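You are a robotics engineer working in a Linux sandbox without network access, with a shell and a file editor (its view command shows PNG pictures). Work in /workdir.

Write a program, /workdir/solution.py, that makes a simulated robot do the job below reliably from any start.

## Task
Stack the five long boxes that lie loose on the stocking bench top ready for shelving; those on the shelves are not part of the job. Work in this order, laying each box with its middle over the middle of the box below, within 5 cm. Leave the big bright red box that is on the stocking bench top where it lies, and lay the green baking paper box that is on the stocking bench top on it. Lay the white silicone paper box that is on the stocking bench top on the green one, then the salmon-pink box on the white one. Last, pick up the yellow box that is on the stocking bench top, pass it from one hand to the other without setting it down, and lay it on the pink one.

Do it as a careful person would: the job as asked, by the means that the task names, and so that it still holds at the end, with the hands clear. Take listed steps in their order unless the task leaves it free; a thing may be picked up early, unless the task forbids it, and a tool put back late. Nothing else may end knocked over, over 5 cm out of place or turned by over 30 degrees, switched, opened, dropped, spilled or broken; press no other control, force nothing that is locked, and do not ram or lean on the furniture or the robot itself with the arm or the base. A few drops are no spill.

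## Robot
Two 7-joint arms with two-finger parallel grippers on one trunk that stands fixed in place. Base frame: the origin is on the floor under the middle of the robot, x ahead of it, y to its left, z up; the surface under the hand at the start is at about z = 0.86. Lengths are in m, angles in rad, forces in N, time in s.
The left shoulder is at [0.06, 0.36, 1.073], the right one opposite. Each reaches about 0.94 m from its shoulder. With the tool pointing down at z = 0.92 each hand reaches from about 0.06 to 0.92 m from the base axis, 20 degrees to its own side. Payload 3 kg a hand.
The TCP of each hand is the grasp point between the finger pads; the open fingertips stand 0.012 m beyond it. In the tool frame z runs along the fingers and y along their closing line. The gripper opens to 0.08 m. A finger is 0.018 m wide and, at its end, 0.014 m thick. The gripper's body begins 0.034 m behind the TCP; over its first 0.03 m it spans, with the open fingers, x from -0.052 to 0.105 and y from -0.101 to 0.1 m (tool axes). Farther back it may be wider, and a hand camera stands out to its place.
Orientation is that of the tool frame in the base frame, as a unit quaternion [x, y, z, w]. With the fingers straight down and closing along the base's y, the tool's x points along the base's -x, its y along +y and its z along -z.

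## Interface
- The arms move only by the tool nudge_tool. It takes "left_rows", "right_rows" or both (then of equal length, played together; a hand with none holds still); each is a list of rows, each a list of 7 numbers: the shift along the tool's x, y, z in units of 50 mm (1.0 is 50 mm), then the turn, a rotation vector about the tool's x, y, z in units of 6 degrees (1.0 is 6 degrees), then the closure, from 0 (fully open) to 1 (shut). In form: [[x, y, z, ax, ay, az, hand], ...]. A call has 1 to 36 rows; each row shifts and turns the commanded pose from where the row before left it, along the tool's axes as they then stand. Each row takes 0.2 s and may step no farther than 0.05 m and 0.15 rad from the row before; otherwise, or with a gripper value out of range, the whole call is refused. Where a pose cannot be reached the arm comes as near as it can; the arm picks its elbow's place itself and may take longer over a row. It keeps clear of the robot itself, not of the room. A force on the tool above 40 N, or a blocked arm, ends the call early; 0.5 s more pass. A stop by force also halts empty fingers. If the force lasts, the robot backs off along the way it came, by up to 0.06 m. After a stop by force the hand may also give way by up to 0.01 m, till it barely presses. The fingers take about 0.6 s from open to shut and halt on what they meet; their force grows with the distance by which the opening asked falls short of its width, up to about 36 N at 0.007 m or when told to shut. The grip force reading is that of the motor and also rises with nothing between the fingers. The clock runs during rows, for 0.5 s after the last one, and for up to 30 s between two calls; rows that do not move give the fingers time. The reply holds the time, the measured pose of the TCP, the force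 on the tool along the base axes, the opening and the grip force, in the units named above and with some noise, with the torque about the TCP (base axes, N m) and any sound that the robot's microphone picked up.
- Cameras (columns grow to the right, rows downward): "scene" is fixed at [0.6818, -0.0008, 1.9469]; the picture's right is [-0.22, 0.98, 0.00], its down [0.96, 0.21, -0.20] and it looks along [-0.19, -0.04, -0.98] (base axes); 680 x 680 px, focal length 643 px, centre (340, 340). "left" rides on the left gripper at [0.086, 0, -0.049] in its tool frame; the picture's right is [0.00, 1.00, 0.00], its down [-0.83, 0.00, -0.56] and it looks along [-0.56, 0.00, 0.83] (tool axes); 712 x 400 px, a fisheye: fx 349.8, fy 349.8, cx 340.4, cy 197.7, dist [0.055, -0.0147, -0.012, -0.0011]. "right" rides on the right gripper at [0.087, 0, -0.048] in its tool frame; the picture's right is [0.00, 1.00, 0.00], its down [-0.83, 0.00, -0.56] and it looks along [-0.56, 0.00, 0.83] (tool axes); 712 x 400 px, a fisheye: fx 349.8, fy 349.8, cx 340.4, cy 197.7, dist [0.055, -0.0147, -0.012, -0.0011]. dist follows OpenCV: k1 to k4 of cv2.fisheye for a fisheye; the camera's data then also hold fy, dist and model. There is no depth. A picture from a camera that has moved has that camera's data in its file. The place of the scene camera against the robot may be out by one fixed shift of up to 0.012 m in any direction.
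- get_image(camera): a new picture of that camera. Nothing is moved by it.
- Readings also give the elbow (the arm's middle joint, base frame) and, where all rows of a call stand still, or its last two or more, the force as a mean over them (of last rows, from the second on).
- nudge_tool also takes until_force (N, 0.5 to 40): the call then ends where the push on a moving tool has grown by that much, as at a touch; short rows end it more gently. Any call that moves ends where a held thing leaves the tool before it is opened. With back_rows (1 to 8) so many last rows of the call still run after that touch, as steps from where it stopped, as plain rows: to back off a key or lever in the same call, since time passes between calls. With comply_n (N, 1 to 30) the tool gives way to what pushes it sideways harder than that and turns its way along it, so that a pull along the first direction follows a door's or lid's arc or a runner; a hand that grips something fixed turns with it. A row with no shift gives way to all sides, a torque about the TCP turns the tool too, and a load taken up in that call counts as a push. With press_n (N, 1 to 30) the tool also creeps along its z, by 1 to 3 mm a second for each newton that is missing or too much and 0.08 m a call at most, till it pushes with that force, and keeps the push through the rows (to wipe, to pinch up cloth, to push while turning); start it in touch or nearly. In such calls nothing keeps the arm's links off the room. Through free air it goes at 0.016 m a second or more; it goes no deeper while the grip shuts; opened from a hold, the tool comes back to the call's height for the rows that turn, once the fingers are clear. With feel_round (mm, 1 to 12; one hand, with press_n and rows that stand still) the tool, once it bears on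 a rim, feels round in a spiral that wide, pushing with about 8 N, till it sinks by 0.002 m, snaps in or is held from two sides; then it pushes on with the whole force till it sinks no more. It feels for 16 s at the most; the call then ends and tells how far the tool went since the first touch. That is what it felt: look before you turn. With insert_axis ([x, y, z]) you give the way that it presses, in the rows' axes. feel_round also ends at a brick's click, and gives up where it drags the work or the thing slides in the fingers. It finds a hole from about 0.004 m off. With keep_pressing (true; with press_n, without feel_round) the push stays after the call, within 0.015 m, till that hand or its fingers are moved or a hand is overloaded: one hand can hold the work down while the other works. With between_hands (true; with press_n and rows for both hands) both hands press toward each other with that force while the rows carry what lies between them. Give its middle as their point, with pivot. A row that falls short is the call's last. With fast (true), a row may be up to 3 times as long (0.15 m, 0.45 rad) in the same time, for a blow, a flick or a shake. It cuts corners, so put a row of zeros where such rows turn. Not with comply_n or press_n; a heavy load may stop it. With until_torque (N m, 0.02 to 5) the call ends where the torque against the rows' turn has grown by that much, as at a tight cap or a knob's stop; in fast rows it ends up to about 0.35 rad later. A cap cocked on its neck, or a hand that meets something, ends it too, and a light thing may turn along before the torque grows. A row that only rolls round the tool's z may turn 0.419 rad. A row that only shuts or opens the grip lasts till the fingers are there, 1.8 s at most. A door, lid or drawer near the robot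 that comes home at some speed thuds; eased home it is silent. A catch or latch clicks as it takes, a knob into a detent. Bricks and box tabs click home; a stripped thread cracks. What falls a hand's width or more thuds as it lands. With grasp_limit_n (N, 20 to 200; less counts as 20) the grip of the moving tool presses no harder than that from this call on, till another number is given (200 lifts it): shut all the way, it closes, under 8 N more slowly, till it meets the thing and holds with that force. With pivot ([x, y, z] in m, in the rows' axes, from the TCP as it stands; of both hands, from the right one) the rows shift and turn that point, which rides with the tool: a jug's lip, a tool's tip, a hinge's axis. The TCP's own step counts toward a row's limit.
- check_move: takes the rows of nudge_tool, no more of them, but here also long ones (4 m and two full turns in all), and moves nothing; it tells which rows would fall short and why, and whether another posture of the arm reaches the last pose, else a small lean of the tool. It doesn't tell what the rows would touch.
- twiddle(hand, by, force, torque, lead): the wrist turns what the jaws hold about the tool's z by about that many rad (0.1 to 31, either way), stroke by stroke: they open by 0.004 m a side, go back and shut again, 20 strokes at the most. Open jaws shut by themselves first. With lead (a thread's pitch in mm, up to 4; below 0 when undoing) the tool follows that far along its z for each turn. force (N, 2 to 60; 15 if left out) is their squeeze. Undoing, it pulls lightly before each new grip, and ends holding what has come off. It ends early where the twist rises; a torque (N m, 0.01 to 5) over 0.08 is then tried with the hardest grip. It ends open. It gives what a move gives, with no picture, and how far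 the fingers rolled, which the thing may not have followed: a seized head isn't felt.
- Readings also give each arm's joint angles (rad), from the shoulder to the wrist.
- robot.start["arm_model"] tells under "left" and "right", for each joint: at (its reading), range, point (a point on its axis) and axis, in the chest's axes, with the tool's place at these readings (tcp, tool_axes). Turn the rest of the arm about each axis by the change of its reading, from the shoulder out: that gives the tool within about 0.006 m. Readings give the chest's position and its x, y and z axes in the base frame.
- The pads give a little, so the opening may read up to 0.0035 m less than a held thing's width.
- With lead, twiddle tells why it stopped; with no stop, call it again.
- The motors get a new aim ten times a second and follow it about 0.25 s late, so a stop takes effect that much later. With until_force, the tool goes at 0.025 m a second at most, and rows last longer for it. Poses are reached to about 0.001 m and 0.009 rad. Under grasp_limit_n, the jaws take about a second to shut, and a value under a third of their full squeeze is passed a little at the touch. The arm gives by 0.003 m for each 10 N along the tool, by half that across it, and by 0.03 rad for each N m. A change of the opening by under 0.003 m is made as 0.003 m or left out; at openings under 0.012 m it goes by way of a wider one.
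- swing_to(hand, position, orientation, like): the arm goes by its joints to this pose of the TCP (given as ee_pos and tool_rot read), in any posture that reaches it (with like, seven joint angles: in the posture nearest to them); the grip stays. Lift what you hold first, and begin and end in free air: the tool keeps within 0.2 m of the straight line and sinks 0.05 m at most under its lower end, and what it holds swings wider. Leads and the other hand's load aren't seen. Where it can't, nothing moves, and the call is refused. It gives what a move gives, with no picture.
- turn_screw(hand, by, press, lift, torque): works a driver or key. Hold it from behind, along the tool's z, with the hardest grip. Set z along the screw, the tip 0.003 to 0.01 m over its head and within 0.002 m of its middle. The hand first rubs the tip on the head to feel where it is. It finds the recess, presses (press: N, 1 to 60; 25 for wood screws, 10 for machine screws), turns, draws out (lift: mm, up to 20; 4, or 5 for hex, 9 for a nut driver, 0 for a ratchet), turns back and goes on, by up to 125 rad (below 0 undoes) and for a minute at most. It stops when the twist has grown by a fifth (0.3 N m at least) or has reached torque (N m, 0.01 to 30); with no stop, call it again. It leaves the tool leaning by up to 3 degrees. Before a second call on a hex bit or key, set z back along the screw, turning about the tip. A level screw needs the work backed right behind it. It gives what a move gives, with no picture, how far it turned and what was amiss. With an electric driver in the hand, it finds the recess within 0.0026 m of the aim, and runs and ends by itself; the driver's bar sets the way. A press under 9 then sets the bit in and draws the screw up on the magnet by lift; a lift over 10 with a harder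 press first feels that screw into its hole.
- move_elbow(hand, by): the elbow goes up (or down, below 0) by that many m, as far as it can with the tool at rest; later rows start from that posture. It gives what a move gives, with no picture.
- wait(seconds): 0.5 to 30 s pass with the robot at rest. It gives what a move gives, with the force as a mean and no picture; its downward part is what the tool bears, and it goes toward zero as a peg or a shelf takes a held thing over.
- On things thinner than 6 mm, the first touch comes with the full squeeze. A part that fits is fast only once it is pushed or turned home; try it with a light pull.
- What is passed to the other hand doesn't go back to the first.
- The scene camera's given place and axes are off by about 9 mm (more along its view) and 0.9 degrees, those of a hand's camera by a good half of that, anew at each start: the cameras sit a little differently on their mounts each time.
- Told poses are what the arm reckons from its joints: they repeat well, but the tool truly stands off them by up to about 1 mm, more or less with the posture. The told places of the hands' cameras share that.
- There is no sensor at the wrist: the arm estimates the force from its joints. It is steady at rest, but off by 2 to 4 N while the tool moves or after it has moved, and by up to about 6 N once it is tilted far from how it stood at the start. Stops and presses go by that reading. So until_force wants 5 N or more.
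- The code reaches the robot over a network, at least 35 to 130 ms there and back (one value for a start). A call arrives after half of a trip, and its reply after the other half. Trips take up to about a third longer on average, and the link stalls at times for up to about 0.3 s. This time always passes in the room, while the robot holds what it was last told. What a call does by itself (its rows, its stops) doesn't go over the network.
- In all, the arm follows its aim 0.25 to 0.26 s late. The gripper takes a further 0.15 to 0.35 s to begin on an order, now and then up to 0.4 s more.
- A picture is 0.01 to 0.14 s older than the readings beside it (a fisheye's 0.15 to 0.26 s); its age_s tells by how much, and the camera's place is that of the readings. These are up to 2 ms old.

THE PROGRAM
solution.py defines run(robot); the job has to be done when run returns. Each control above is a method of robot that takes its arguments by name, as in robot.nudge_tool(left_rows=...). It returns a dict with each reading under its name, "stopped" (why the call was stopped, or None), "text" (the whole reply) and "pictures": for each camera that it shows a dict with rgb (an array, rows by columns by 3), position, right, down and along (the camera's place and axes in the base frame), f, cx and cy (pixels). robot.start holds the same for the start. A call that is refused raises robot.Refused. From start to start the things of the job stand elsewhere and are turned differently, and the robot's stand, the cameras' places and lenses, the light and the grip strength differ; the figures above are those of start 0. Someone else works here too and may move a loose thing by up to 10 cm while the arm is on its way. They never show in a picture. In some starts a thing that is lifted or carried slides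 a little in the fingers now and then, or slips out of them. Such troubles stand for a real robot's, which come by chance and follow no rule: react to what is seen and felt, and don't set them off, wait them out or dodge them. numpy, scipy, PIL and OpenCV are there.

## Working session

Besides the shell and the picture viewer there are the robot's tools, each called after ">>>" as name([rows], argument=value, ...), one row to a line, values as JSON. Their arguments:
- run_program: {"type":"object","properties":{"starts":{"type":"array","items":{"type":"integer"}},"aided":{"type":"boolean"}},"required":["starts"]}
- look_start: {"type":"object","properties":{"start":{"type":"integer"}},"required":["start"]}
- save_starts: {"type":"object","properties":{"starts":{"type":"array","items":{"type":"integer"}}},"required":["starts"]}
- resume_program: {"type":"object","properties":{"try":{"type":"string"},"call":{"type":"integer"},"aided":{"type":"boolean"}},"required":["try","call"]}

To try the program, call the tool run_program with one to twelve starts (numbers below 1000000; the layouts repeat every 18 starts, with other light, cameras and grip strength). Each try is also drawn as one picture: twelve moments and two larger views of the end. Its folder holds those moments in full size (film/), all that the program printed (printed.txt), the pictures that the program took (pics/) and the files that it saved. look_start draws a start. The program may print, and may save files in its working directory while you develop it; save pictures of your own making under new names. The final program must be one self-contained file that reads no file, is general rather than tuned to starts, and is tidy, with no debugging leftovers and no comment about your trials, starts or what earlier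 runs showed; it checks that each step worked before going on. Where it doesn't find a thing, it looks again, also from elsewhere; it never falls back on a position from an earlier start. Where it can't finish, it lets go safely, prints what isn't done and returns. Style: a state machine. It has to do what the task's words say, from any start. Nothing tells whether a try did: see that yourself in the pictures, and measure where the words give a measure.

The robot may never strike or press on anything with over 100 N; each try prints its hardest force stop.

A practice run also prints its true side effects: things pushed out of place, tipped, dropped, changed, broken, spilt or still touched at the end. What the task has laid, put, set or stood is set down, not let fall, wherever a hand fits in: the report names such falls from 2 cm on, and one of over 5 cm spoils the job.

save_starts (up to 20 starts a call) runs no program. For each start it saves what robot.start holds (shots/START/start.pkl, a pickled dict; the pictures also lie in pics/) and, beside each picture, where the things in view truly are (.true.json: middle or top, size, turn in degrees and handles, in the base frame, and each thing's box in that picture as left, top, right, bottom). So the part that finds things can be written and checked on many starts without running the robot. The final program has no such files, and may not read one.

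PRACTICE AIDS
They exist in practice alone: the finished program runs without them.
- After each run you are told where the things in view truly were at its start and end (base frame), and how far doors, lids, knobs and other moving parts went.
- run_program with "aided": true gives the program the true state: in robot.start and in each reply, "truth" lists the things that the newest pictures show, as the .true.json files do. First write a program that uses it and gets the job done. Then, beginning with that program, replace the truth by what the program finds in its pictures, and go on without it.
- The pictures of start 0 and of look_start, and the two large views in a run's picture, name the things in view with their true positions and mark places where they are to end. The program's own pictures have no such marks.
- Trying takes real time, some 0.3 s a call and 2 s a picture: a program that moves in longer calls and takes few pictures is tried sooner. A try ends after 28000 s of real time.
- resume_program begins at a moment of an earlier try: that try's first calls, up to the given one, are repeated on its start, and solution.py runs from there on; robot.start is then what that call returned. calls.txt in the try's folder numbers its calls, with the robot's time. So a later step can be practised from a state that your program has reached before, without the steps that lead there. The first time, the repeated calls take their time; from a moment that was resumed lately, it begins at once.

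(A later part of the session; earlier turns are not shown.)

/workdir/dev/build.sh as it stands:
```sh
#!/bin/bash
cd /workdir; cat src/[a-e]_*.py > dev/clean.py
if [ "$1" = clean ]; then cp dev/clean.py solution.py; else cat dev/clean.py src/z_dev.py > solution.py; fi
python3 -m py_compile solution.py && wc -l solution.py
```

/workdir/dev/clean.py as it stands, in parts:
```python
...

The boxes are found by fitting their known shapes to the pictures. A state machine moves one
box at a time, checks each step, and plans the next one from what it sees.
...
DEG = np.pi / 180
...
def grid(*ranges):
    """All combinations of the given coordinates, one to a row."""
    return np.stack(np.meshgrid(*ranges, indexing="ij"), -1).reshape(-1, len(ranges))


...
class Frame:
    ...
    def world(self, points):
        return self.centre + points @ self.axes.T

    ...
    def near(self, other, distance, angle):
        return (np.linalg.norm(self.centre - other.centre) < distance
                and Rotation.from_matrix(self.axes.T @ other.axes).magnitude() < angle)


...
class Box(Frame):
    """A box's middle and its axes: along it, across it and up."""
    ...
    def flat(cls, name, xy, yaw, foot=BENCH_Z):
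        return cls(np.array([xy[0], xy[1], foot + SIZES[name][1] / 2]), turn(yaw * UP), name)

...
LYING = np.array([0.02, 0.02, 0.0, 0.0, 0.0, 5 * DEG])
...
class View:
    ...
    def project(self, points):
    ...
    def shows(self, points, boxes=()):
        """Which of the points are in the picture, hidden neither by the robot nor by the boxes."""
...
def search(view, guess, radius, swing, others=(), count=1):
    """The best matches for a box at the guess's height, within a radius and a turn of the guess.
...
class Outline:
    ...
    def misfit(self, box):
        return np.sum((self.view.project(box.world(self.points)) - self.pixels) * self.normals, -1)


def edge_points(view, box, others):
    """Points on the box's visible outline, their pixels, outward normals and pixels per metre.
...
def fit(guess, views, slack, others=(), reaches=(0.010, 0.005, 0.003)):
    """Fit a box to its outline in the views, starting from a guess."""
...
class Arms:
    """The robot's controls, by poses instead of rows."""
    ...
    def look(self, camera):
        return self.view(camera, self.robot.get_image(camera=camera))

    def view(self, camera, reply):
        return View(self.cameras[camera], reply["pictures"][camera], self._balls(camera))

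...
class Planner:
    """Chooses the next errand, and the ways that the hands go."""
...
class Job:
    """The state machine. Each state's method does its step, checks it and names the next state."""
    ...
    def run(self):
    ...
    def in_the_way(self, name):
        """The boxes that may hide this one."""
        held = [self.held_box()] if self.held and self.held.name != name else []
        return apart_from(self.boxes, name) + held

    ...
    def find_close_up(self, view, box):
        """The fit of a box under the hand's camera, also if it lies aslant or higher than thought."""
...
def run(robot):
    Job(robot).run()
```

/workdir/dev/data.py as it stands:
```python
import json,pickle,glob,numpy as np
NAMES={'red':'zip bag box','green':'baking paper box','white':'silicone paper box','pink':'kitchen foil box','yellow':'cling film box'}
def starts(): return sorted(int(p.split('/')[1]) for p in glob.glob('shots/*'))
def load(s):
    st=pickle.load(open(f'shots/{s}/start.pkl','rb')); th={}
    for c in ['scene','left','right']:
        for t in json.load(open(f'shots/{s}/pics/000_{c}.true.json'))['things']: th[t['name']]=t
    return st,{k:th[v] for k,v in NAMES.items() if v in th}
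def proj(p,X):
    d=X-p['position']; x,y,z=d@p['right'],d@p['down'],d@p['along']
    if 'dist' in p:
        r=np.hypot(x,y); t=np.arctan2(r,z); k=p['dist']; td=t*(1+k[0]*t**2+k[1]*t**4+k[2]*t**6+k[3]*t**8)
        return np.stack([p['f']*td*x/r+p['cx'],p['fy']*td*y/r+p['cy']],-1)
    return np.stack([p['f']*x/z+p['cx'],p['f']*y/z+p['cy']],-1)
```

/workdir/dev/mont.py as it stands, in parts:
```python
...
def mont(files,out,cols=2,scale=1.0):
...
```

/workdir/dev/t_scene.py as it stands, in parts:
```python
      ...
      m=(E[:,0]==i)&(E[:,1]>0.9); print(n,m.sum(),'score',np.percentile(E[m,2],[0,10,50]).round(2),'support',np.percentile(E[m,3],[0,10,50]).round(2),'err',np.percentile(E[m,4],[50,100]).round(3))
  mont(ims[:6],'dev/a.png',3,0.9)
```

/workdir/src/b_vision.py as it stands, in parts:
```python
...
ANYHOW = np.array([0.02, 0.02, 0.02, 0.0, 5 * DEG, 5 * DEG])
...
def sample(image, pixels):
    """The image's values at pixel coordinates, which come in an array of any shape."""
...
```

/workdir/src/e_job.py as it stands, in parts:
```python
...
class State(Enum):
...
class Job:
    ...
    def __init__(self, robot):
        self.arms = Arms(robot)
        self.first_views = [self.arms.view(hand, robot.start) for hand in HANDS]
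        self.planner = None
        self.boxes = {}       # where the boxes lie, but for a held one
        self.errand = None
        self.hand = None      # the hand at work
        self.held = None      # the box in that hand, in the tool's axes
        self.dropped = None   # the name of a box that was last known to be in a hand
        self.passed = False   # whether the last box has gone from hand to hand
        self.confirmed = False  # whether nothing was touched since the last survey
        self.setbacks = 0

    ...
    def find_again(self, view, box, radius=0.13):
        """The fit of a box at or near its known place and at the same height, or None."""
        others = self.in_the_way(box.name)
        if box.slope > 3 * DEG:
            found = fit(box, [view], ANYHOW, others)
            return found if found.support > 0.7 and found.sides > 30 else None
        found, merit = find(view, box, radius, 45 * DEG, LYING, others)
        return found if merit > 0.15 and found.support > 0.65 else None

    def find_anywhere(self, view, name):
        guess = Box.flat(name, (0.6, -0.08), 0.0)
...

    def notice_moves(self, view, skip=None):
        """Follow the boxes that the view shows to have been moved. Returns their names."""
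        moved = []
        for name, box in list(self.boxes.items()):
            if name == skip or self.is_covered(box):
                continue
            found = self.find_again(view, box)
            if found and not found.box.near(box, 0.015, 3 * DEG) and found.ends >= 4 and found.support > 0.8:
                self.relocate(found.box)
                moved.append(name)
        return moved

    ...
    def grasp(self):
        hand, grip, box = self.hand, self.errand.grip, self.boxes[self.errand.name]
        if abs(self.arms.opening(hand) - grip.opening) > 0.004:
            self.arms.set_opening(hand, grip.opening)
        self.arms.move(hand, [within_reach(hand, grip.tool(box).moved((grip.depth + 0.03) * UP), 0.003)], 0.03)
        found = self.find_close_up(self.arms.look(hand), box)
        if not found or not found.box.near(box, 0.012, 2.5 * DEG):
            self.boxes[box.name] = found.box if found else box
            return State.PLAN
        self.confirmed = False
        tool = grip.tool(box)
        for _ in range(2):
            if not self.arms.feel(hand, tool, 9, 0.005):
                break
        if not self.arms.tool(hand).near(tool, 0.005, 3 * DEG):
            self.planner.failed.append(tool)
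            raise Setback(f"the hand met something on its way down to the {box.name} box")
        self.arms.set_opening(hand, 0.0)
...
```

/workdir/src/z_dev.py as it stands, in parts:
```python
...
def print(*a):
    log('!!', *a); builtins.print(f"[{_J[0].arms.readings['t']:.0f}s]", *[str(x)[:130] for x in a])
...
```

```bash
cd /workdir && cat runs/009_start4/log.txt | head -30; ls runs/009_start4/pics | head -30
```

```text
survey    t8 call5 cpu3.5 r(0.674,-0.485,0.891,-82,0.0)e[1,2,0,-0.3,t0] g(0.507,-0.390,0.889,-89,0.0)e[0,1,0,0.1,t0] y(0.415,0.174,0.885,86,0.0)e[2,-1,0,0.5,t0] p(0.707,0.082,0.887,-90,0.0)e[-2,2,-1,-0.1,t0] w(0.802,-0.183,0.885,-88,0.0)e[-0,2,0,-0.3,t0] cam {'scene': [4.9, 10.5, 4.6, 0.1, -0.0, 0.5], 'right': [-2.0, 6.6, 4.4, 0.4, 0.9, -0.1], 'left': [5.8, -1.5, 2.1, 0.1, -0.0, 0.2]}
plan      t8 call5 cpu0.0 green right stack c0.1 grip[1.0, 0.0, 0.023, 0.08, 0.0, 0.0] goal [ 0.674 -0.485  0.951] -82 meet None
sight     t14 call7 cpu0.6 g(0.505,-0.388,0.889,-89,0.0)e[-2,-1,0,0.1,t0]
grasp     t24 call14 cpu0.9 held g(0.505,-0.389,0.921,-89,0.2)e[-0,0,2,0.1,t0] F21.3 q[0.555, -0.07, -0.625, 2.566, -0.073, 0.632, -1.599]
aim       t27 call17 cpu0.8 held g(0.515,-0.509,0.976,-83,0.4)e[1,0,2,0.2,t0] F20.9 q[0.426, -0.11, -0.735, 2.421, -0.112, 0.805, -1.925]
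   stop call 21 stopped in row 8 (right hand): the force on the tool changed by as much as was asked; the  at [0.6739, -0.4846, 0.956] F [0.3, 0.2, -2.8]
lay       t39 call24 cpu0.7 g(0.674,-0.485,0.951,-82,0.0)e[-1,-0,0,-0.3,t0]
verify    t41 call26 cpu0.1 g(0.673,-0.484,0.951,-82,0.0)e[-2,-1,0,-0.3,t0]
plan      t41 call26 cpu0.0 white right stack c0.9 grip[1.0, 0.0, 0.023, 0.08, 0.0, 0.0] goal [ 0.673 -0.484  1.005] -82 meet None
sight     t44 call28 cpu0.5 w(0.799,-0.180,0.885,-88,0.0)e[-3,-1,0,-0.2,t0]
grasp     t47 call30 cpu0.4 w(0.799,-0.180,0.885,-88,0.0)e[-3,-1,0,-0.2,t0]
plan      t47 call30 cpu0.0 white right stack c0.7 grip[1.0, 0.0, 0.023, 0.08, 0.0, 0.0] goal [ 0.673 -0.484  1.005] -82 meet None
sight     t49 call32 cpu0.5 w(0.799,-0.180,0.885,-88,0.0)e[-3,-1,0,-0.2,t0]
grasp     t52 call34 cpu0.4 w(0.799,-0.180,0.885,-88,0.0)e[-3,-1,0,-0.2,t0]
plan      t52 call34 cpu0.0 white right stack c0.7 grip[1.0, 0.0, 0.023, 0.08, 0.0, 0.0] goal [ 0.673 -0.484  1.005] -82 meet None
sight     t54 call36 cpu0.5 w(0.799,-0.180,0.885,-88,0.0)e[-3,-1,0,-0.2,t0]
grasp     t57 call38 cpu0.4 w(0.799,-0.180,0.885,-88,0.0)e[-3,-1,0,-0.2,t0]
plan      t57 call38 cpu0.0 white right stack c0.7 grip[1.0, 0.0, 0.023, 0.08, 0.0, 0.0] goal [ 0.673 -0.484  1.005] -82 meet None
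sight     t59 call40 cpu0.5 w(0.799,-0.180,0.885,-88,0.0)e[-3,-1,0,-0.2,t0]
grasp     t62 call42 cpu0.4 w(0.799,-0.180,0.885,-88,0.0)e[-3,-1,0,-0.2,t0]
plan      t62 call42 cpu0.0 white right stack c0.7 grip[1.0, 0.0, 0.023, 0.08, 0.0, 0.0] goal [ 0.673 -0.484  1.005] -82 meet None
sight     t64 call44 cpu0.5 w(0.799,-0.180,0.885,-88,0.0)e[-3,-1,0,-0.2,t0]
grasp     t67 call46 cpu0.5 w(0.799,-0.180,0.885,-88,0.0)e[-3,-1,0,-0.2,t0]
plan      t67 call46 cpu0.0 white right stack c0.7 grip[1.0, 0.0, 0.023, 0.08, 0.0, 0.0] goal [ 0.673 -0.484  1.005] -82 meet None
sight     t69 call48 cpu0.5 w(0.799,-0.180,0.885,-88,0.0)e[-3,-1,0,-0.2,t0]
grasp     t72 call50 cpu0.5 w(0.799,-0.180,0.885,-88,0.0)e[-3,-1,0,-0.2,t0]
plan      t72 call50 cpu0.0 white right stack c0.7 grip[1.0, 0.0, 0.023, 0.08, 0.0, 0.0] goal [ 0.673 -0.484  1.005] -82 meet None
sight     t74 call52 cpu0.5 w(0.799,-0.180,0.885,-88,0.0)e[-3,-1,0,-0.2,t0]
grasp     t77 call54 cpu0.4 w(0.799,-0.180,0.885,-88,0.0)e[-3,-1,0,-0.2,t0]
plan      t77 call54 cpu0.0 white right stack c0.7 grip[1.0, 0.0, 0.023, 0.08, 0.0, 0.0] goal [ 0.673 -0.484  1.005] -82 meet None
000_left.json
000_left.png
000_right.json
000_right.png
000_scene.json
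000_scene.png
004_scene.json
004_scene.png
005_right.json
005_right.png
006_left.json
006_left.png
009_right.json
009_right.png
011_right.json
011_right.png
016_scene.json
016_scene.png
017_right.json
017_right.png
019_scene.json
019_scene.png
020_right.json
020_right.png
022_right.json
022_right.png
026_scene.json
026_scene.png
031_right.json
031_right.png
```

```bash
cd /workdir && cat runs/009_start4/pics/031_right.json; head -40 runs/009_start4/calls.txt | cut -c1-150; ls runs/009_start4/pics | sed -n 30,44p; cat dev/mont.py
```

```text
{"position": [0.6838, -0.5716, 1.1599], "right": [-0.991, -0.1338, -0.0066], "down": [-0.1143, 0.8185, 0.563], "along": [-0.07, 0.5586, -0.8264], "f": 349.8, "cx": 340.4, "cy": 197.7, "fy": 349.8, "dist": [0.055, -0.0147, -0.012, -0.0011], "model": "fisheye", "age_s": 0.225}1 3.6 s nudge_tool
2 7.5 s nudge_tool
3 7.6 s get_image
4 9.3 s get_image
5 9.4 s get_image
6 14.0 s nudge_tool
7 14.1 s get_image
8 16.7 s nudge_tool
9 16.8 s get_image
10 20.4 s nudge_tool
11 22.3 s nudge_tool
12 24.1 s nudge_tool
13 24.2 s get_image
14 24.4 s get_image
15 27.4 s nudge_tool
16 27.5 s get_image
17 27.7 s get_image
18 31.0 s nudge_tool
19 31.2 s get_image
20 33.0 s nudge_tool
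21 35.2 s nudge_tool
22 35.4 s get_image
23 37.3 s nudge_tool
24 39.1 s nudge_tool
25 40.9 s nudge_tool
26 41.1 s get_image
27 44.1 s nudge_tool
28 44.2 s get_image
29 46.7 s nudge_tool
30 46.8 s get_image
31 49.0 s nudge_tool
32 49.2 s get_image
33 51.7 s nudge_tool
34 51.8 s get_image
35 54.0 s nudge_tool
36 54.2 s get_image
37 56.6 s nudge_tool
38 56.8 s get_image
39 59.0 s nudge_tool
40 59.1 s get_image
031_right.png
033_right.json
033_right.png
036_right.json
036_right.png
038_right.json
038_right.png
040_right.json
040_right.png
043_right.json
043_right.png
045_right.json
045_right.png
048_right.json
048_right.png
import cv2, numpy as np, sys
def mont(files,out,cols=2,scale=1.0):
    ims=[]
    for f in files:
        im=cv2.imread(f) if isinstance(f,str) else f
        if isinstance(f,str): cv2.putText(im,'/'.join(f.split('/')[-3::2]),(5,18),0,0.55,(0,255,255),2)
        ims.append(im)
    h=max(i.shape[0] for i in ims); w=max(i.shape[1] for i in ims)
    ims=[cv2.copyMakeBorder(i,0,h-i.shape[0],0,w-i.shape[1],0) for i in ims]
    while len(ims)%cols: ims.append(np.zeros_like(ims[0]))
    m=np.vstack([np.hstack(ims[i:i+cols]) for i in range(0,len(ims),cols)])
    cv2.imwrite(out,cv2.resize(m,None,fx=scale,fy=scale,interpolation=cv2.INTER_AREA))
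if __name__=='__main__': mont(sys.argv[4:],sys.argv[1],int(sys.argv[2]),float(sys.argv[3]))
```

```bash
cd /workdir && cat > dev/replay.py <<'E'
"""Replay a try's calls into the current code, up to a call; keeps the job and all views."""
import sys,glob,json,pickle; sys.path.insert(0,'/workdir/dev')
from mont import mont
from data import NAMES
exec(open('/workdir/dev/clean.py').read())
class Halt(BaseException): pass
def folder(n): return glob.glob(f'/workdir/runs/{int(n):03d}_*')[0]
def pic(f):
    p=json.load(open(f[:-4]+'.json')); p={k:(np.array(v) if k in('position','right','down','along') else v) for k,v in p.items()}
    p['rgb']=cv2.imread(f)[...,::-1].copy(); p['file']=f; return p
def load_calls(n):
    d=folder(n); calls=pickle.load(open(d+'/calls.pkl','rb'))
    files=sorted((f for f in glob.glob(d+'/pics/*.png')),key=lambda f:int(f.split('/')[-1].split('_')[0]))
    first=[f for f in files if '/000_' in f]; rest=[f for f in files if '/000_' not in f]
    calls[0][2]['pictures']={f.split('_')[-1][:-4]:pic(f) for f in first}
    for k,kw,r in calls:
        if k=='get_image' and rest: f=rest.pop(0); assert kw['camera'] in f; r['file']=f
    return calls
class Fake:
    class Refused(Exception): pass
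    def __init__(s,n,upto): s.calls=load_calls(n); s.start=s.calls[0][2]; s.i=0; s.upto=upto; s.truth={}; s.note(s.start)
    def note(s,r):
        for t in r.get('truth') or []:
            for n,m in NAMES.items():
                if t['name']==m: s.truth[n]=t
    def __getattr__(s,k):
        def f(**kw):
            s.i+=1
            if s.i>s.upto or s.i>=len(s.calls): raise Halt('limit')
            kk,kkw,r=s.calls[s.i]
            if kk!=k or set(kw)!=set(kkw) or kw.get('camera')!=kkw.get('camera'): raise Halt(f'mismatch at {s.i}: {k} {kk}')
            if 'file' in r: r['pictures']={kw['camera']:pic(r['file'])}
            s.note(r); return r
        return f
def replay(n,upto):
    fake=Fake(n,upto); job=Job(fake); job.views={}; look=job.arms.look
    def spy(c):
        v=look(c); job.views[fake.i]=v; return v
    job.arms.look=spy; job.fake=fake
    try: job.run()
    except Halt as h: print('halt:',h)
    return job
def draw(view,fits=(),boxes=(),mask=False):
    im=np.ascontiguousarray(view.lens['rgb'][...,::-1]).copy()
    if mask:
        P=grid(np.arange(0,1.3,.01),np.arange(-1,1,.01),[0.9]); s=view.shows(P)
        for u in view.project(P[~s]): cv2.circle(im,tuple(np.int32(np.clip(u,-9,9999)).tolist()),1,(255,0,0),-1)
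    for b in boxes:
        for u in edge_points(view,b,())[1]: cv2.circle(im,tuple(np.int32((u-.5)*16).tolist()),20,(255,255,0),-1,shift=4)
    for f in fits:
        for o in f.outlines:
            if o.view is view:
                for u in view.project(f.box.world(o.sought)): cv2.circle(im,tuple(np.int32((u-.5)*16).tolist()),16,(0,255,255),-1,shift=4)
                for u,m in zip(o.pixels,o.misfit(f.box)): cv2.circle(im,tuple(np.int32((u-.5)*16).tolist()),20,(255,0,255) if abs(m)<2.2 else (0,0,0),-1,shift=4)
    return im
def sb(b): return f"{b.name}({b.centre[0]:.3f},{b.centre[1]:.3f},{b.centre[2]:.3f},{b.yaw/DEG:.1f},{b.slope/DEG:.1f})"
def sf(f): return f and f"{sb(f.box)} sides{f.sides} ends{f.ends} sup{f.support:.2f}"
if __name__=='__main__':
    calls=load_calls(sys.argv[1]); fs=[calls[int(i)][2]['file'] for i in sys.argv[2:]]; mont(fs,'/workdir/dev/a.png',2 if len(fs)>1 else 1,1.0)
E
cat > /tmp/t.py <<'E'
exec(open('/workdir/dev/replay.py').read().split("if __name__")[0])
j=replay(9,30); ims=[]
for c in (28,30):
    v=j.views[c]; b=j.boxes['white']; print(search(v,b,0.13,45*DEG,j.in_the_way('white')))
    f=fit(b,[v],LYING,j.in_the_way('white')); print(sf(f)); ims.append(draw(v,[f]))
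    print(sf(j.find_close_up(v,b)))
mont(ims,'dev/a.png',2,1.0)
E
python3 /tmp/t.py
```

```text
halt: limit
[(Box(centre=array([ 0.79864778, -0.18421908,  0.885     ]), axes=array([[ 0.03190516,  0.9994909 ,  0.        ],
       [-0.9994909 ,  0.03190516,  0.        ],
       [ 0.        ,  0.        ,  1.        ]]), name='white'), 0.5554627776145935)]
white(0.799,-0.180,0.885,-88.2,0.0) sides70 ends7 sup1.00
white(0.799,-0.180,0.885,-88.2,0.0) sides70 ends7 sup1.00
[(Box(centre=array([ 0.79864778, -0.18021908,  0.885     ]), axes=array([[ 0.03190516,  0.9994909 ,  0.        ],
       [-0.9994909 ,  0.03190516,  0.        ],
       [ 0.        ,  0.        ,  1.        ]]), name='white'), -0.02404627948999405)]
white(0.799,-0.177,0.885,-88.2,0.0) sides53 ends0 sup1.00
None
```

View /workdir/dev/a.png

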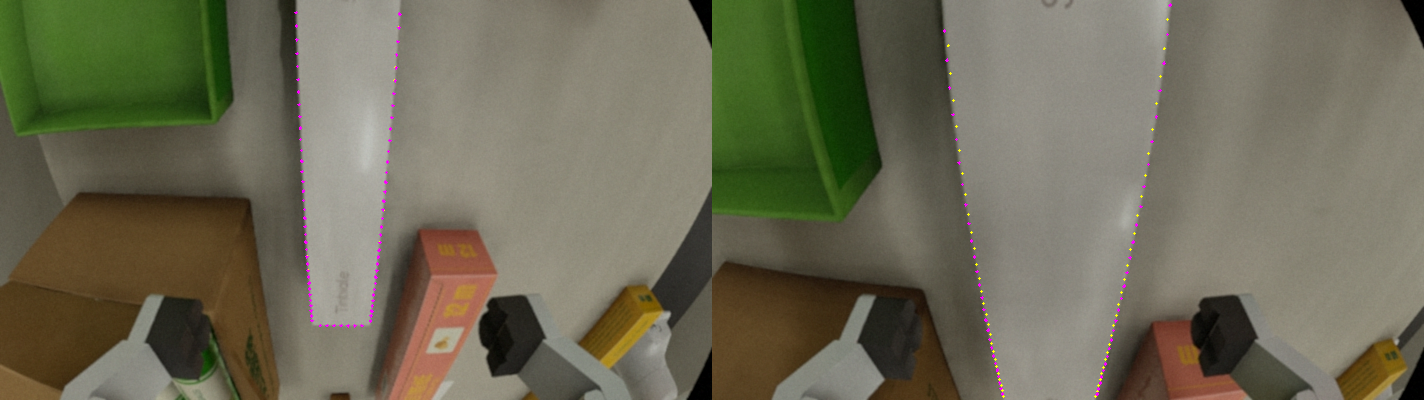

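```bash
cd /workdir && python3 - <<'E'
p='src/e_job.py'; s=open(p).read()
s=s.replace("""        others = self.in_the_way(box.name)
        if box.slope > 3 * DEG:
            found = fit(box, [view], ANYHOW, others)
            return found if found.support > 0.7 and found.sides > 30 else None
        found, merit""","""        others = self.in_the_way(box.name)
        aslant = box.slope > 3 * DEG
        found = fit(box, [view], ANYHOW if aslant else LYING, others)
        if found.sides > 30 and found.support > (0.7 if aslant else 0.88):
            return found
        if aslant:
            return None
        found, merit""")
s=s.replace("""        found = self.find_close_up(self.arms.look(hand), box)
        if not found or not found.box.near(box, 0.012, 2.5 * DEG):
            self.boxes[box.name] = found.box if found else box
            return State.PLAN
""","""        found = self.find_close_up(self.arms.look(hand), box)
        if not (found and found.box.near(box, 0.012, 2.5 * DEG)) and not self.looked_twice(box):
            self.boxes[box.name] = found.box if found else box
            return State.PLAN
""")
s=s.replace("""    def notice_moves(self""","""    def looked_twice(self, box):
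        \"\"\"Whether the box was doubted at this place before, and has been sighted there again since.\"\"\"
        before, self.doubted = self.doubted, box
        return before is not None and before.name == box.name and before.near(box, 0.006, 1.5 * DEG)

    def notice_moves(self""")
s=s.replace("""        self.passed = False ""","""        self.doubted = None   # a box's place that the last look before a grasp did not bear out
        self.passed = False """)
open(p,'w').write(s)
E
dev/build.sh
```

```text
1473 solution.py
```

>>> run_program(starts=[4], aided=true)

```text
start 4: the program ran to its end; ended at 173 s after 110 calls; force stops 0; side effects: carton front was changed; picture: runs/010_start4/film.png
truly, at the start (base frame, m): baking paper box middle [0.506, -0.39, 0.889], turned -89.0 degrees; zip bag box middle [0.672, -0.485, 0.891], turned 98.0 degrees; silicone paper box middle [0.8, -0.183, 0.885], turned -88.0 degrees; kitchen foil box middle [0.705, 0.08, 0.888], turned -90.0 degrees; cling film box middle [0.413, 0.172, 0.885], turned -95.0 degrees; front carton flap middle [0.844, 0.055, 1.007], turned to 128.0 degrees (shut 0.0, open 150.0); delivery note middle [0.66, 0.27, 0.86], turned -94.0 degrees; rubber stamp middle [0.78, 0.265, 0.899], turned -82.0 degrees
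truly, at the end (base frame, m): baking paper box middle [0.674, -0.486, 0.951], turned -83.0 degrees; zip bag box middle [0.672, -0.485, 0.891], turned 98.0 degrees; silicone paper box middle [0.674, -0.489, 1.004], turned -82.0 degrees; kitchen foil box middle [0.671, -0.481, 1.057], turned -82.0 degrees; cling film box middle [0.67, -0.483, 1.109], turned -82.0 degrees; sponge middle [0.47, 0.55, 0.876]; ink pad middle [0.47, 0.4, 0.868], turned -90.0 degrees
truly, parts that move: front carton flap turns from 0 (shut) to 150 (open) degrees: 128 at the start, 118.3 to 128 on the way, 118.3 at the end; right carton flap turns from 0 (shut) to 150 (open) degrees: 112 at the start, 112 to 112 on the way, 112 at the end; back carton flap turns from 0 (shut) to 150 (open) degrees: 102 at the start, 102 to 102 on the way, 102 at the end; left carton flap turns from 0 (shut) to 150 (open) degrees: 108 at the start, 108 to 108 on the way, 108 at the end; clear key slides from 0 (shut) to 4 (open) mm: -0 at the start, -0 to -0 on the way, -0 at the end
[173s] The five boxes are stacked.
```

```bash
cd /workdir && cat runs/010_start4/log.txt | cut -c1-220
```

```text
survey    t8 call5 cpu3.6 r(0.674,-0.485,0.891,-82,0.0)e[1,2,0,-0.3,t0] g(0.507,-0.390,0.889,-89,0.0)e[0,1,0,0.1,t0] y(0.415,0.174,0.885,86,0.0)e[2,-2,0,0.5,t0] p(0.707,0.082,0.887,-90,0.0)e[-2,2,-1,-0.1,t0] w(0.802,-0.1
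plan      t8 call5 cpu0.0 green right stack c0.1 grip[1.0, 0.0, 0.023, 0.08, 0.0, 0.0] goal [ 0.674 -0.485  0.951] -82 meet None
sight     t14 call7 cpu0.3 g(0.505,-0.389,0.889,-89,0.0)e[-1,-1,0,0.1,t0]
grasp     t24 call14 cpu0.5 held g(0.505,-0.390,0.920,-89,0.2)e[0,-0,1,0.2,t0] F20.9 q[0.555, -0.068, -0.627, 2.564, -0.066, 0.639, -1.607]
aim       t27 call17 cpu0.5 held g(0.515,-0.508,0.976,-83,0.3)e[0,-0,2,0.4,t0] F20.7 q[0.426, -0.113, -0.737, 2.421, -0.105, 0.805, -1.936]
   stop call 21 stopped in row 8 (right hand): the force on the tool changed by as much as was asked; the  at [0.6734, -0.4846, 0.9567] F [-0.3, -0.3, -0.2]
lay       t38 call24 cpu0.5 g(0.674,-0.485,0.951,-82,0.0)e[-1,-0,0,0.7,t0]
verify    t40 call26 cpu0.0 g(0.673,-0.484,0.951,-83,0.0)e[-2,-1,0,0.4,t0]
plan      t40 call26 cpu0.0 white right stack c0.9 grip[1.0, 0.0, 0.023, 0.08, 0.0, 0.0] goal [ 0.673 -0.484  1.005] -83 meet None
sight     t43 call28 cpu0.3 w(0.799,-0.180,0.885,-88,0.0)e[-3,-1,0,-0.2,t0]
grasp     t53 call35 cpu0.3 held w(0.798,-0.180,0.916,-88,0.1)e[-4,-0,2,0.1,t0] F20.5 q[0.539, 0.902, -0.471, 1.176, 0.403, 1.155, -1.546]
aim       t57 call38 cpu0.4 held w(0.825,-0.463,1.030,-82,0.1)e[-4,0,3,-0.5,t0] F21.5 q[0.103, 0.897, -0.478, 0.876, 0.372, 1.438, -1.965]
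   stop call 42 stopped in row 7 (right hand): the force on the tool changed by as much as was asked; the  at [0.673, -0.4851, 1.0079] F [-0.1, -0.5, -1.8]
lay       t68 call45 cpu0.4 w(0.673,-0.484,1.005,-83,0.0)e[-5,-1,0,-0.6,t0]
verify    t70 call47 cpu0.0 w(0.672,-0.487,1.005,-82,0.0)e[-2,-2,0,-0.4,t0]
plan      t70 call47 cpu0.0 pink right stack c0.6 grip[1.0, 0.0, 0.023, 0.08, 0.0, 0.0] goal [ 0.672 -0.487  1.058] -82 meet None
sight     t74 call49 cpu0.2 p(0.704,0.084,0.887,-90,0.0)e[-4,-1,-1,-0.0,t0]
grasp     t84 call56 cpu0.4 held p(0.703,0.082,0.919,-90,0.2)e[-2,-0,2,0.2,t0] F20.9 q[0.785, 0.979, -0.33, 0.976, 0.29, 1.225, -1.079]
aim       t90 call59 cpu0.5 held p(0.801,-0.476,1.082,-83,0.2)e[5,-0,2,-0.8,t1] F20.8 q[0.119, 0.754, -0.471, 0.981, 0.326, 1.473, -1.967]
   stop call 63 stopped in row 7 (right hand): the force on the tool changed by as much as was asked; the  at [0.6701, -0.4762, 1.0619] F [-0.3, -1.5, -1.4]
lay       t101 call66 cpu0.4 p(0.672,-0.487,1.058,-82,0.0)e[6,0,1,-0.4,t0]
verify    t103 call68 cpu0.0 p(0.670,-0.481,1.058,-82,0.0)e[-0,-1,1,-0.3,t0]
plan      t103 call68 cpu0.1 yellow left stack c4.3 grip[1.0, 0.056, 0.019, 0.08, 8.0, 0.0] goal [ 0.67  -0.481  1.11 ] 98 meet [0.47 0.   0.96]
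sight     t109 call71 cpu0.2 y(0.415,0.170,0.885,85,0.0)e[-2,-2,0,0.3,t0]
grasp     t111 call73 cpu0.0 y(0.414,0.156,0.885,85,0.0)e[-15,-3,0,0.2,t0]
plan      t111 call73 cpu0.1 yellow left stack c4.1 grip[1.0, 0.056, 0.019, 0.08, 8.0, 0.0] goal [ 0.67  -0.481  1.11 ] 98 meet [0.47 0.   0.96]
sight     t113 call75 cpu0.1 y(0.415,0.169,0.885,85,0.0)e[-3,-2,0,0.3,t0]
plan      t113 call75 cpu0.1 yellow left stack c4.3 grip[1.0, 0.056, 0.019, 0.08, 8.0, 0.0] goal [ 0.67  -0.481  1.11 ] 98 meet [0.47 0.   0.96]
sight     t115 call77 cpu0.1 y(0.415,0.169,0.885,85,0.0)e[-3,-2,0,0.3,t0]
grasp     t124 call84 cpu0.3 held y(0.415,0.174,0.914,85,0.0)e[3,0,-1,0.2,t0] F20.7 q[0.883, -0.267, -0.599, 2.789, -0.026, 0.546, -1.332]
pass_over t149 call96 cpu0.6 held y(0.472,0.001,0.956,90,0.2)e[3,0,2,-0.2,t0] F20.9 q[2.325, -0.267, -1.705, 2.367, -0.258, 0.682, -0.766]
aim       t156 call99 cpu0.3 held y(0.512,-0.503,1.135,98,0.4)e[2,-0,2,-0.4,t0] F21.3 q[1.075, -0.696, -1.218, 2.037, -0.539, 1.433, -1.658]
   stop call 103 stopped in row 8 (right hand): the force on the tool changed by as much as was asked; the  at [0.6772, -0.5325, 1.1116] F [0.3, -1.5, 1.1]
lay       t168 call106 cpu0.3 y(0.670,-0.481,1.110,98,0.0)e[2,-0,1,-0.3,t0]
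verify    t170 call108 cpu0.0 y(0.669,-0.483,1.110,98,0.0)e[-0,1,1,-0.2,t0]
plan      t170 call108 cpu0.0 y(0.669,-0.483,1.110,98,0.0)e[-0,1,1,-0.2,t0]
survey    t173 call110 cpu0.3 r(0.674,-0.485,0.891,-82,0.0)e[1,2,0,-0.3,t0] g(0.673,-0.484,0.951,-83,0.0)e[-2,-1,0,0.4,t0] w(0.672,-0.487,1.005,-82,0.0)e[-2,-2,1,-0.4,t0] p(0.670,-0.481,1.058,-82,0.0)e[-0,-1,1,-0.3,t0] y
plan      t173 call110 cpu0.0 y(0.669,-0.483,1.110,98,0.0)e[-0,1,1,-0.2,t0]
!! The five boxes are stacked.
```

View /workdir/runs/010_start4/film.png

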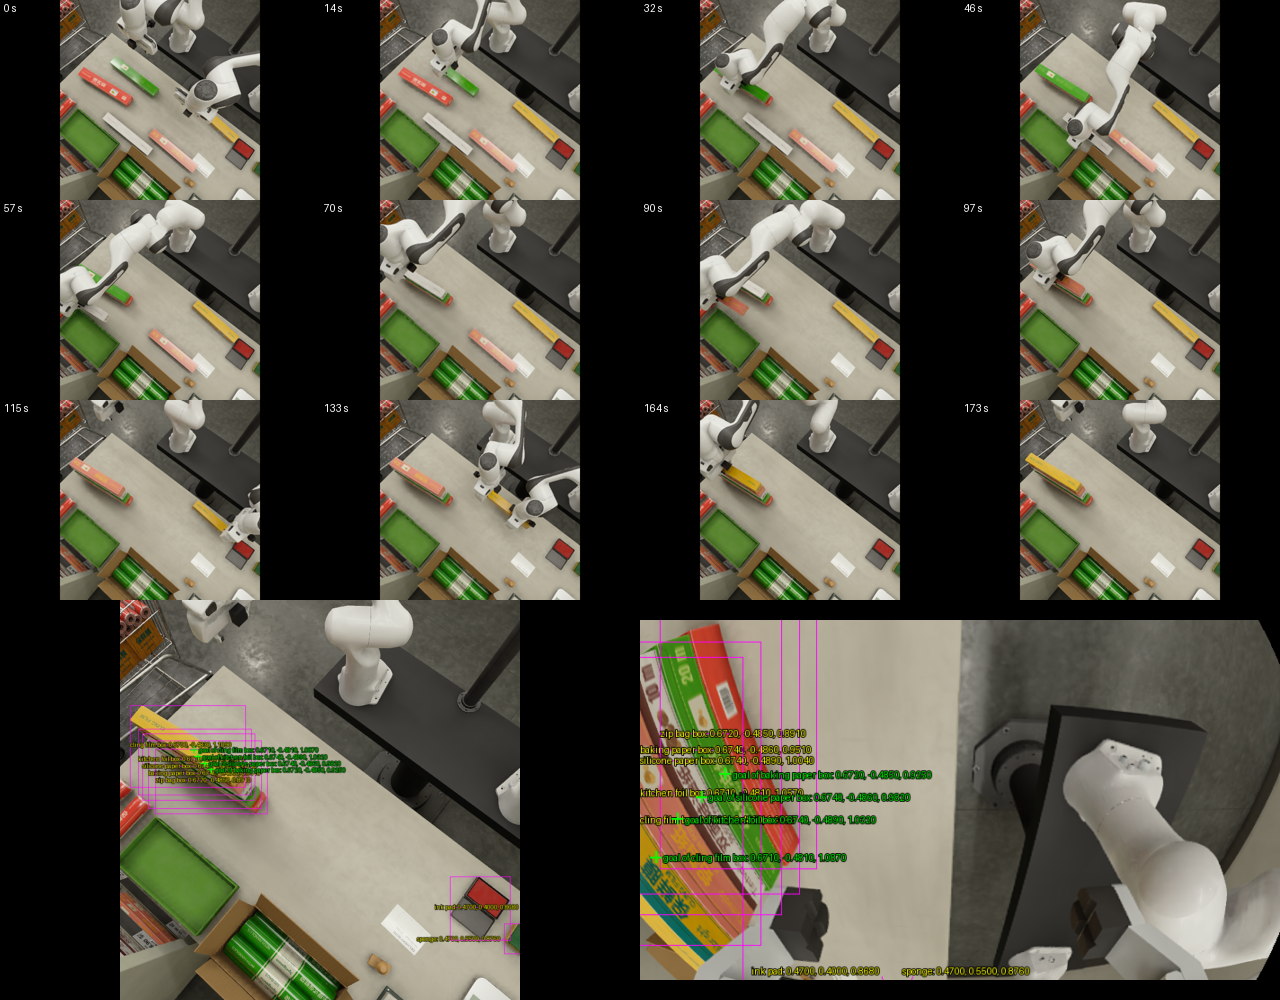

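```bash
cd /workdir && cat > /tmp/t.py <<'E'
import pickle,sys,glob
calls=pickle.load(open(glob.glob(f'/workdir/runs/{int(sys.argv[1]):03d}_*')[0]+'/calls.pkl','rb'))
last=None; first=True
for i,(k,kw,r) in enumerate(calls):
    for t in r.get('truth') or []:
        if t['name']=='front carton flap':
            if first: print(t); first=False
            if t['centre']!=last: print(i,k,t['centre'],r.get('t')); last=t['centre']
for i in range(26,58):
    k,kw,r=calls[i]
    print(i,k,kw.get('camera'),r.get('right_ee_pos'),r.get('right_contact_force'),[t['centre'] for t in r.get('truth') or [] if t['name']=='front carton flap'])
print([t for t in calls[0][2]['truth']])
E
python3 /tmp/t.py 10
```

```text
{'name': 'front carton flap', 'centre': [0.844, 0.055, 1.007], 'handles': [[0.825, 0.055, 1.035]], 'moves': 'turns', 'axis': [0.0, -1.0, 0.0], 'pivot': [0.871, 0.055, 0.976], 'now': 128.0, 'shut_open': [0.0, 150.0]}
0 start [0.844, 0.055, 1.007] 0.0
85 nudge_tool [0.85, 0.055, 1.012] 127.8
26 get_image right None None []
27 nudge_tool None [0.8007, -0.1818, 1.0373] [0.1, -2.1, 0.8] [[0.844, 0.055, 1.007]]
28 get_image right None None [[0.844, 0.055, 1.007]]
29 nudge_tool None [0.7976, -0.1793, 0.9404] [-0.8, -1.1, 1.5] [[0.844, 0.055, 1.007]]
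30 get_image right None None [[0.844, 0.055, 1.007]]
31 nudge_tool None [0.7973, -0.1791, 0.8879] [-0.3, -2.4, 2.0] [[0.844, 0.055, 1.007]]
32 nudge_tool None [0.7973, -0.1791, 0.8882] [0.4, -2.5, 3.8] [[0.844, 0.055, 1.007]]
33 nudge_tool None [0.7976, -0.1798, 0.9174] [-0.6, -1.4, -1.3] [[0.844, 0.055, 1.007]]
34 get_image scene None None [[0.844, 0.055, 1.007]]
35 get_image right None None [[0.844, 0.055, 1.007]]
36 nudge_tool None [0.8248, -0.4628, 1.0306] [-0.7, -2.0, -1.5] []
37 get_image scene None None []
38 get_image right None None []
39 nudge_tool None [0.6723, -0.4844, 1.0314] [0.9, -1.7, -2.5] []
40 get_image right None None []
41 nudge_tool None [0.6729, -0.4848, 1.0174] [0.0, -1.8, -2.0] []
42 nudge_tool None [0.673, -0.4851, 1.0079] [-0.1, -0.5, -1.8] []
43 get_image scene None None []
44 nudge_tool None [0.6725, -0.4843, 1.008] [-0.1, -0.7, 0.7] []
45 nudge_tool None [0.6728, -0.4846, 1.0578] [-0.3, -1.6, 0.9] []
46 nudge_tool None [0.6722, -0.4847, 1.1597] [-0.8, -1.4, 1.0] []
47 get_image right None None []
48 nudge_tool None [0.7004, 0.0785, 1.0417] [-1.4, -2.1, 1.5] [[0.844, 0.055, 1.007]]
49 get_image right None None [[0.844, 0.055, 1.007]]
50 nudge_tool None [0.7026, 0.0847, 0.9452] [-0.8, -1.8, -0.6] [[0.844, 0.055, 1.007]]
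51 get_image right None None [[0.844, 0.055, 1.007]]
52 nudge_tool None [0.7028, 0.085, 0.8926] [-1.0, -2.2, 1.0] [[0.844, 0.055, 1.007]]
53 nudge_tool None [0.7027, 0.0851, 0.8928] [-1.1, -2.5, 0.9] [[0.844, 0.055, 1.007]]
54 nudge_tool None [0.7027, 0.0851, 0.922] [-0.4, -0.6, -2.5] [[0.844, 0.055, 1.007]]
55 get_image scene None None [[0.844, 0.055, 1.007]]
56 get_image right None None [[0.844, 0.055, 1.007]]
57 nudge_tool None [0.8, -0.4661, 1.0848] [-0.2, -1.9, -2.4] []
[{'name': 'baking paper box', 'centre': [0.506, -0.39, 0.889], 'size': [0.36, 0.058, 0.058], 'yaw': -89.0, 'tilt': 0, 'foot_top_z': [0.86, 0.918]}, {'name': 'zip bag box', 'centre': [0.672, -0.485, 0.891], 'size': [0.37, 0.062, 0.062], 'yaw': 98.0, 'tilt': 0, 'foot_top_z': [0.86, 0.922]}, {'name': 'silicone paper box', 'centre': [0.8, -0.183, 0.885], 'size': [0.345, 0.05, 0.05], 'yaw': -88.0, 'tilt': 0, 'foot_top_z': [0.86, 0.91]}, {'name': 'kitchen foil box', 'centre': [0.705, 0.08, 0.888], 'size': [0.32, 0.055, 0.055], 'yaw': -90.0, 'tilt': 0, 'foot_top_z': [0.86, 0.915]}, {'name': 'cling film box', 'centre': [0.413, 0.172, 0.885], 'size': [0.315, 0.05, 0.05], 'yaw': -95.0, 'tilt': 0, 'foot_top_z': [0.86, 0.91]}, {'name': 'front carton flap', 'centre': [0.844, 0.055, 1.007], 'handles': [[0.825, 0.055, 1.035]], 'moves': 'turns', 'axis': [0.0, -1.0, 0.0], 'pivot': [0.871, 0.055, 0.976], 'now': 128.0, 'shut_open': [0.0, 150.0]}, {'name': 'delivery note', 'centre': [0.66, 0.27, 0.86], 'size': [0.127, 0.076, 0.0], 'yaw': -94.0, 'tilt': 0, 'foot_top_z': [0.86, 0.86]}, {'name': 'rubber stamp', 'centre': [0.78, 0.265, 0.899], 'size': [0.062, 0.032, 0.078], 'yaw': -82.0, 'tilt': 0, 'foot_top_z': [0.86, 0.938], 'handles': [[0.78, 0.265, 0.921]]}]
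```

```bash
cd /workdir && cat > /tmp/t.py <<'E'
import pickle,sys,glob
calls=pickle.load(open(glob.glob(f'/workdir/runs/{int(sys.argv[1]):03d}_*')[0]+'/calls.pkl','rb'))
for i in range(56,90):
    k,kw,r=calls[i]
    print(i,k,kw.get('camera'),r.get('right_ee_pos'),r.get('left_ee_pos'),[t['now'] for t in r.get('truth') or [] if t['name']=='front carton flap'])
E
python3 /tmp/t.py 10
cat > /tmp/t.py <<'E'
exec(open('/workdir/dev/replay.py').read().split("if __name__")[0])
R=[]
route=Planner.route
def spy(s,*a,**k):
    r=route(s,*a,**k); R.append((a,r)); return r
Planner.route=spy
j=replay(10,58)
a,r=R[-1]
for p in r[::3]: print(np.round(p.centre,3),round(p.yaw/DEG))
b=j.planner.bench
im=np.dstack([(b.to_clutter==0)*255,(b.to_taken>0)*160,(b.to_edge>0)*120]).astype(np.uint8)
mont([draw(j.views[3]),cv2.resize(im,None,fx=2,fy=2,interpolation=0)],'dev/a.png',2,1.0)
E
python3 /tmp/t.py
```

```text
56 get_image right None None [128.0]
57 nudge_tool None [0.8, -0.4661, 1.0848] [0.3701, 0.5797, 1.1995] []
58 get_image scene None None []
59 get_image right None None []
60 nudge_tool None [0.6698, -0.4757, 1.0849] [0.3701, 0.5795, 1.1995] []
61 get_image right None None []
62 nudge_tool None [0.6708, -0.4764, 1.0721] [0.3701, 0.5796, 1.1995] []
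63 nudge_tool None [0.6701, -0.4762, 1.0619] [0.3701, 0.5796, 1.1995] []
64 get_image scene None None []
65 nudge_tool None [0.6702, -0.4762, 1.062] [0.37, 0.5796, 1.1995] []
66 nudge_tool None [0.67, -0.4763, 1.1124] [0.37, 0.5796, 1.1995] []
67 nudge_tool None [0.6718, -0.4871, 1.2152] [0.3699, 0.5797, 1.1995] []
68 get_image right None None []
69 nudge_tool None [0.3699, -0.5798, 1.1996] [0.3701, 0.5796, 1.1995] []
70 nudge_tool None [0.37, -0.5795, 1.1996] [0.4188, 0.2292, 1.0399] []
71 get_image left None None []
72 nudge_tool None [0.3701, -0.5794, 1.1996] [0.4192, 0.2254, 0.939] []
73 get_image left None None []
74 nudge_tool None [0.3701, -0.5793, 1.1996] [0.4193, 0.2122, 1.0399] []
75 get_image left None None []
76 nudge_tool None [0.3701, -0.5794, 1.1996] [0.4199, 0.2253, 1.04] []
77 get_image left None None []
78 nudge_tool None [0.37, -0.5794, 1.1996] [0.419, 0.225, 0.9393] []
79 get_image left None None []
80 nudge_tool None [0.3701, -0.5793, 1.1996] [0.4196, 0.2253, 0.8894] []
81 nudge_tool None [0.3701, -0.5793, 1.1996] [0.4195, 0.2253, 0.8895] []
82 nudge_tool None [0.3699, -0.5792, 1.1997] [0.4191, 0.225, 0.9197] []
83 get_image scene None None []
84 get_image left None None []
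85 nudge_tool None [0.3699, -0.5793, 1.1997] [0.4705, 0.052, 0.9594] [118.3]
86 get_image left None None [118.3]
87 nudge_tool None [0.3699, -0.5793, 1.1997] [0.4703, 0.0521, 0.9597] [118.3]
88 nudge_tool None [0.4706, -0.1264, 1.0589] [0.4704, 0.0522, 0.9597] [118.3]
89 get_image right None None [118.3]
halt: limit
[0.704 0.084 0.937] -90
[0.71  0.051 0.937] -90
[0.716 0.017 0.936] -89
[ 0.722 -0.017  0.936] -89
[ 0.728 -0.05   0.936] -88
[ 0.734 -0.084  0.936] -88
[ 0.74  -0.118  0.936] -87
[ 0.745 -0.152  0.936] -87
[ 0.751 -0.185  0.936] -86
[ 0.757 -0.219  0.936] -86
[ 0.763 -0.253  1.021] -85
[ 0.769 -0.287  1.021] -85
[ 0.775 -0.32   1.021] -84
[ 0.781 -0.354  1.021] -84
[ 0.787 -0.388  1.021] -84
[ 0.793 -0.421  1.021] -83
[ 0.799 -0.455  1.021] -83
```

View /workdir/dev/a.png

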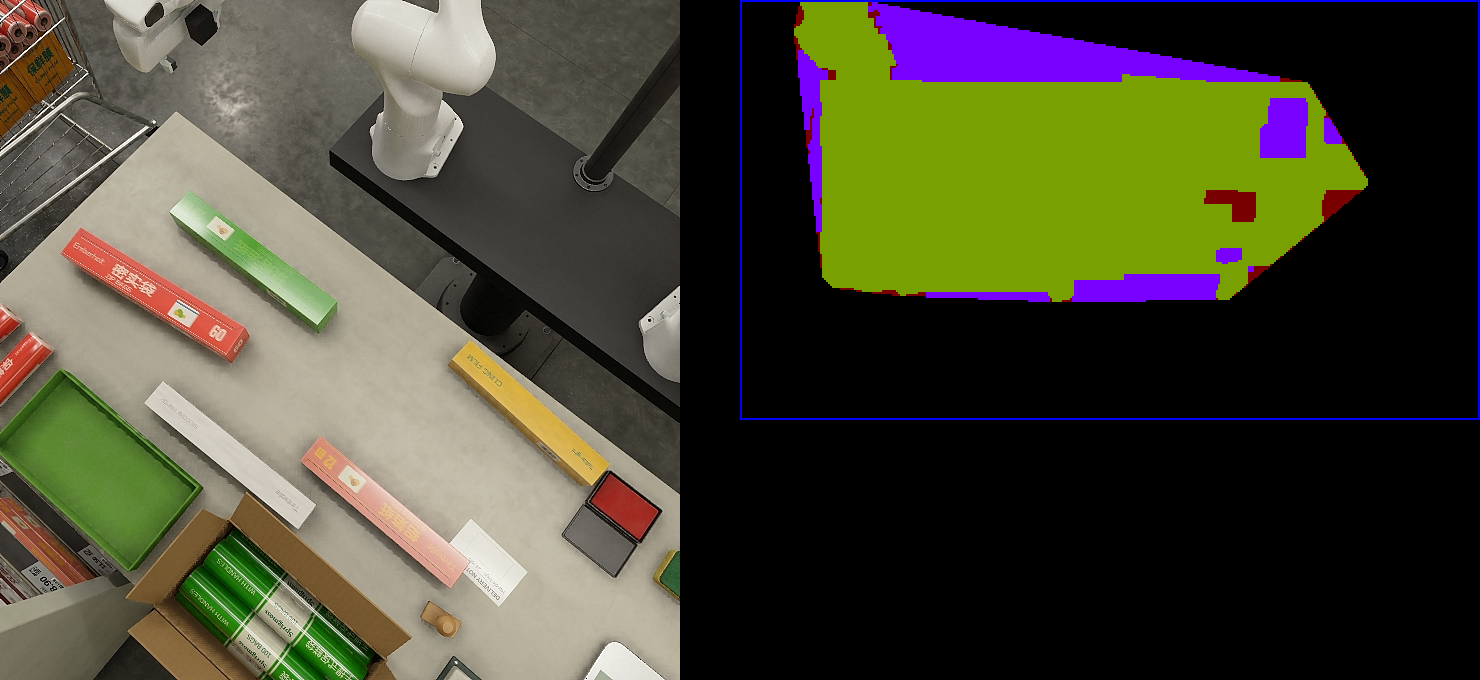

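```bash
cd /workdir && cat > dev/t_scene.py <<'E'
import sys,time; sys.path.insert(0,'dev')
from data import *
exec(open('/workdir/dev/replay.py').read().split("if __name__")[0])
def tbox(n,t): return Box.flat(n,t['centre'],t['yaw']*DEG,t['foot_top_z'][0])
class R:
    def __init__(s,st): s.start=st
def scene_of(s,cam='scene'):
    st,th=load(s); a=Arms(R(st)); return a.view(cam,st),{n:tbox(n,t) for n,t in th.items()},a
E
cat > /tmp/t.py <<'E'
exec(open('/workdir/dev/t_scene.py').read())
rows=[]
for s in starts():
    v,bx,a=scene_of(s); px,py=bx['pink'].centre[:2]
    # flap surface points
    P=np.array([[px+0.12+0.046*u,py-0.025+w,1.035-0.059*u] for u in (0.4,0.6) for w in np.linspace(-0.12,0.12,9)])
    m=v.shows(P)
    if m.sum()<4: print(s,'flap not in view',m.sum(), np.round(v.told.centre,2)); continue
    t=np.median(sample(v.tone,v.project(P[m])),0); warm,lemon=t[0]-t[1],t[1]-t[2]
    rows.append((s,t[0],warm,lemon,np.arctan2(lemon,warm)/DEG,np.hypot(warm,lemon),m.mean()))
rows=np.array(rows); print(np.percentile(rows[:,1:],[0,5,25,50,75,95,100],axis=0).round(2))
print(rows[np.argsort(rows[:,5])[:6]].round(2))
E
python3 /tmp/t.py
```

```text
[[-5.6000e-01 -1.1000e-01  1.5000e-01  5.6410e+01  1.6000e-01  2.8000e-01]
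 [-4.1000e-01  1.1000e-01  2.3000e-01  6.0840e+01  2.6000e-01  6.0000e-01]
 [-3.9000e-01  2.2000e-01  4.2000e-01  6.1760e+01  4.7000e-01  8.9000e-01]
 [-3.5000e-01  2.3000e-01  4.4000e-01  6.2660e+01  4.9000e-01  1.0000e+00]
 [-3.4000e-01  2.3000e-01  4.5000e-01  6.3270e+01  5.0000e-01  1.0000e+00]
 [-2.8000e-01  2.4000e-01  4.8000e-01  6.6090e+01  5.3000e-01  1.0000e+00]
 [-1.2000e-01  2.4000e-01  4.9000e-01  1.2679e+02  5.4000e-01  1.0000e+00]]
[[ 1.1200e+02 -5.6000e-01 -5.0000e-02  1.5000e-01  1.0728e+02  1.6000e-01
   1.0000e+00]
 [ 0.0000e+00 -1.2000e-01  1.0000e-01  1.5000e-01  5.6410e+01  1.8000e-01
   8.3000e-01]
 [ 1.0000e+00 -4.4000e-01 -1.1000e-01  1.5000e-01  1.2679e+02  1.9000e-01
   6.7000e-01]
 [ 1.1300e+02 -2.8000e-01  1.1000e-01  2.5000e-01  6.5190e+01  2.7000e-01
   1.0000e+00]
 [ 1.3000e+01 -2.7000e-01  1.7000e-01  2.8000e-01  5.8720e+01  3.3000e-01
   8.9000e-01]
 [ 1.5000e+01 -3.1000e-01  1.8000e-01  3.4000e-01  6.1750e+01  3.8000e-01
   1.0000e+00]]
```

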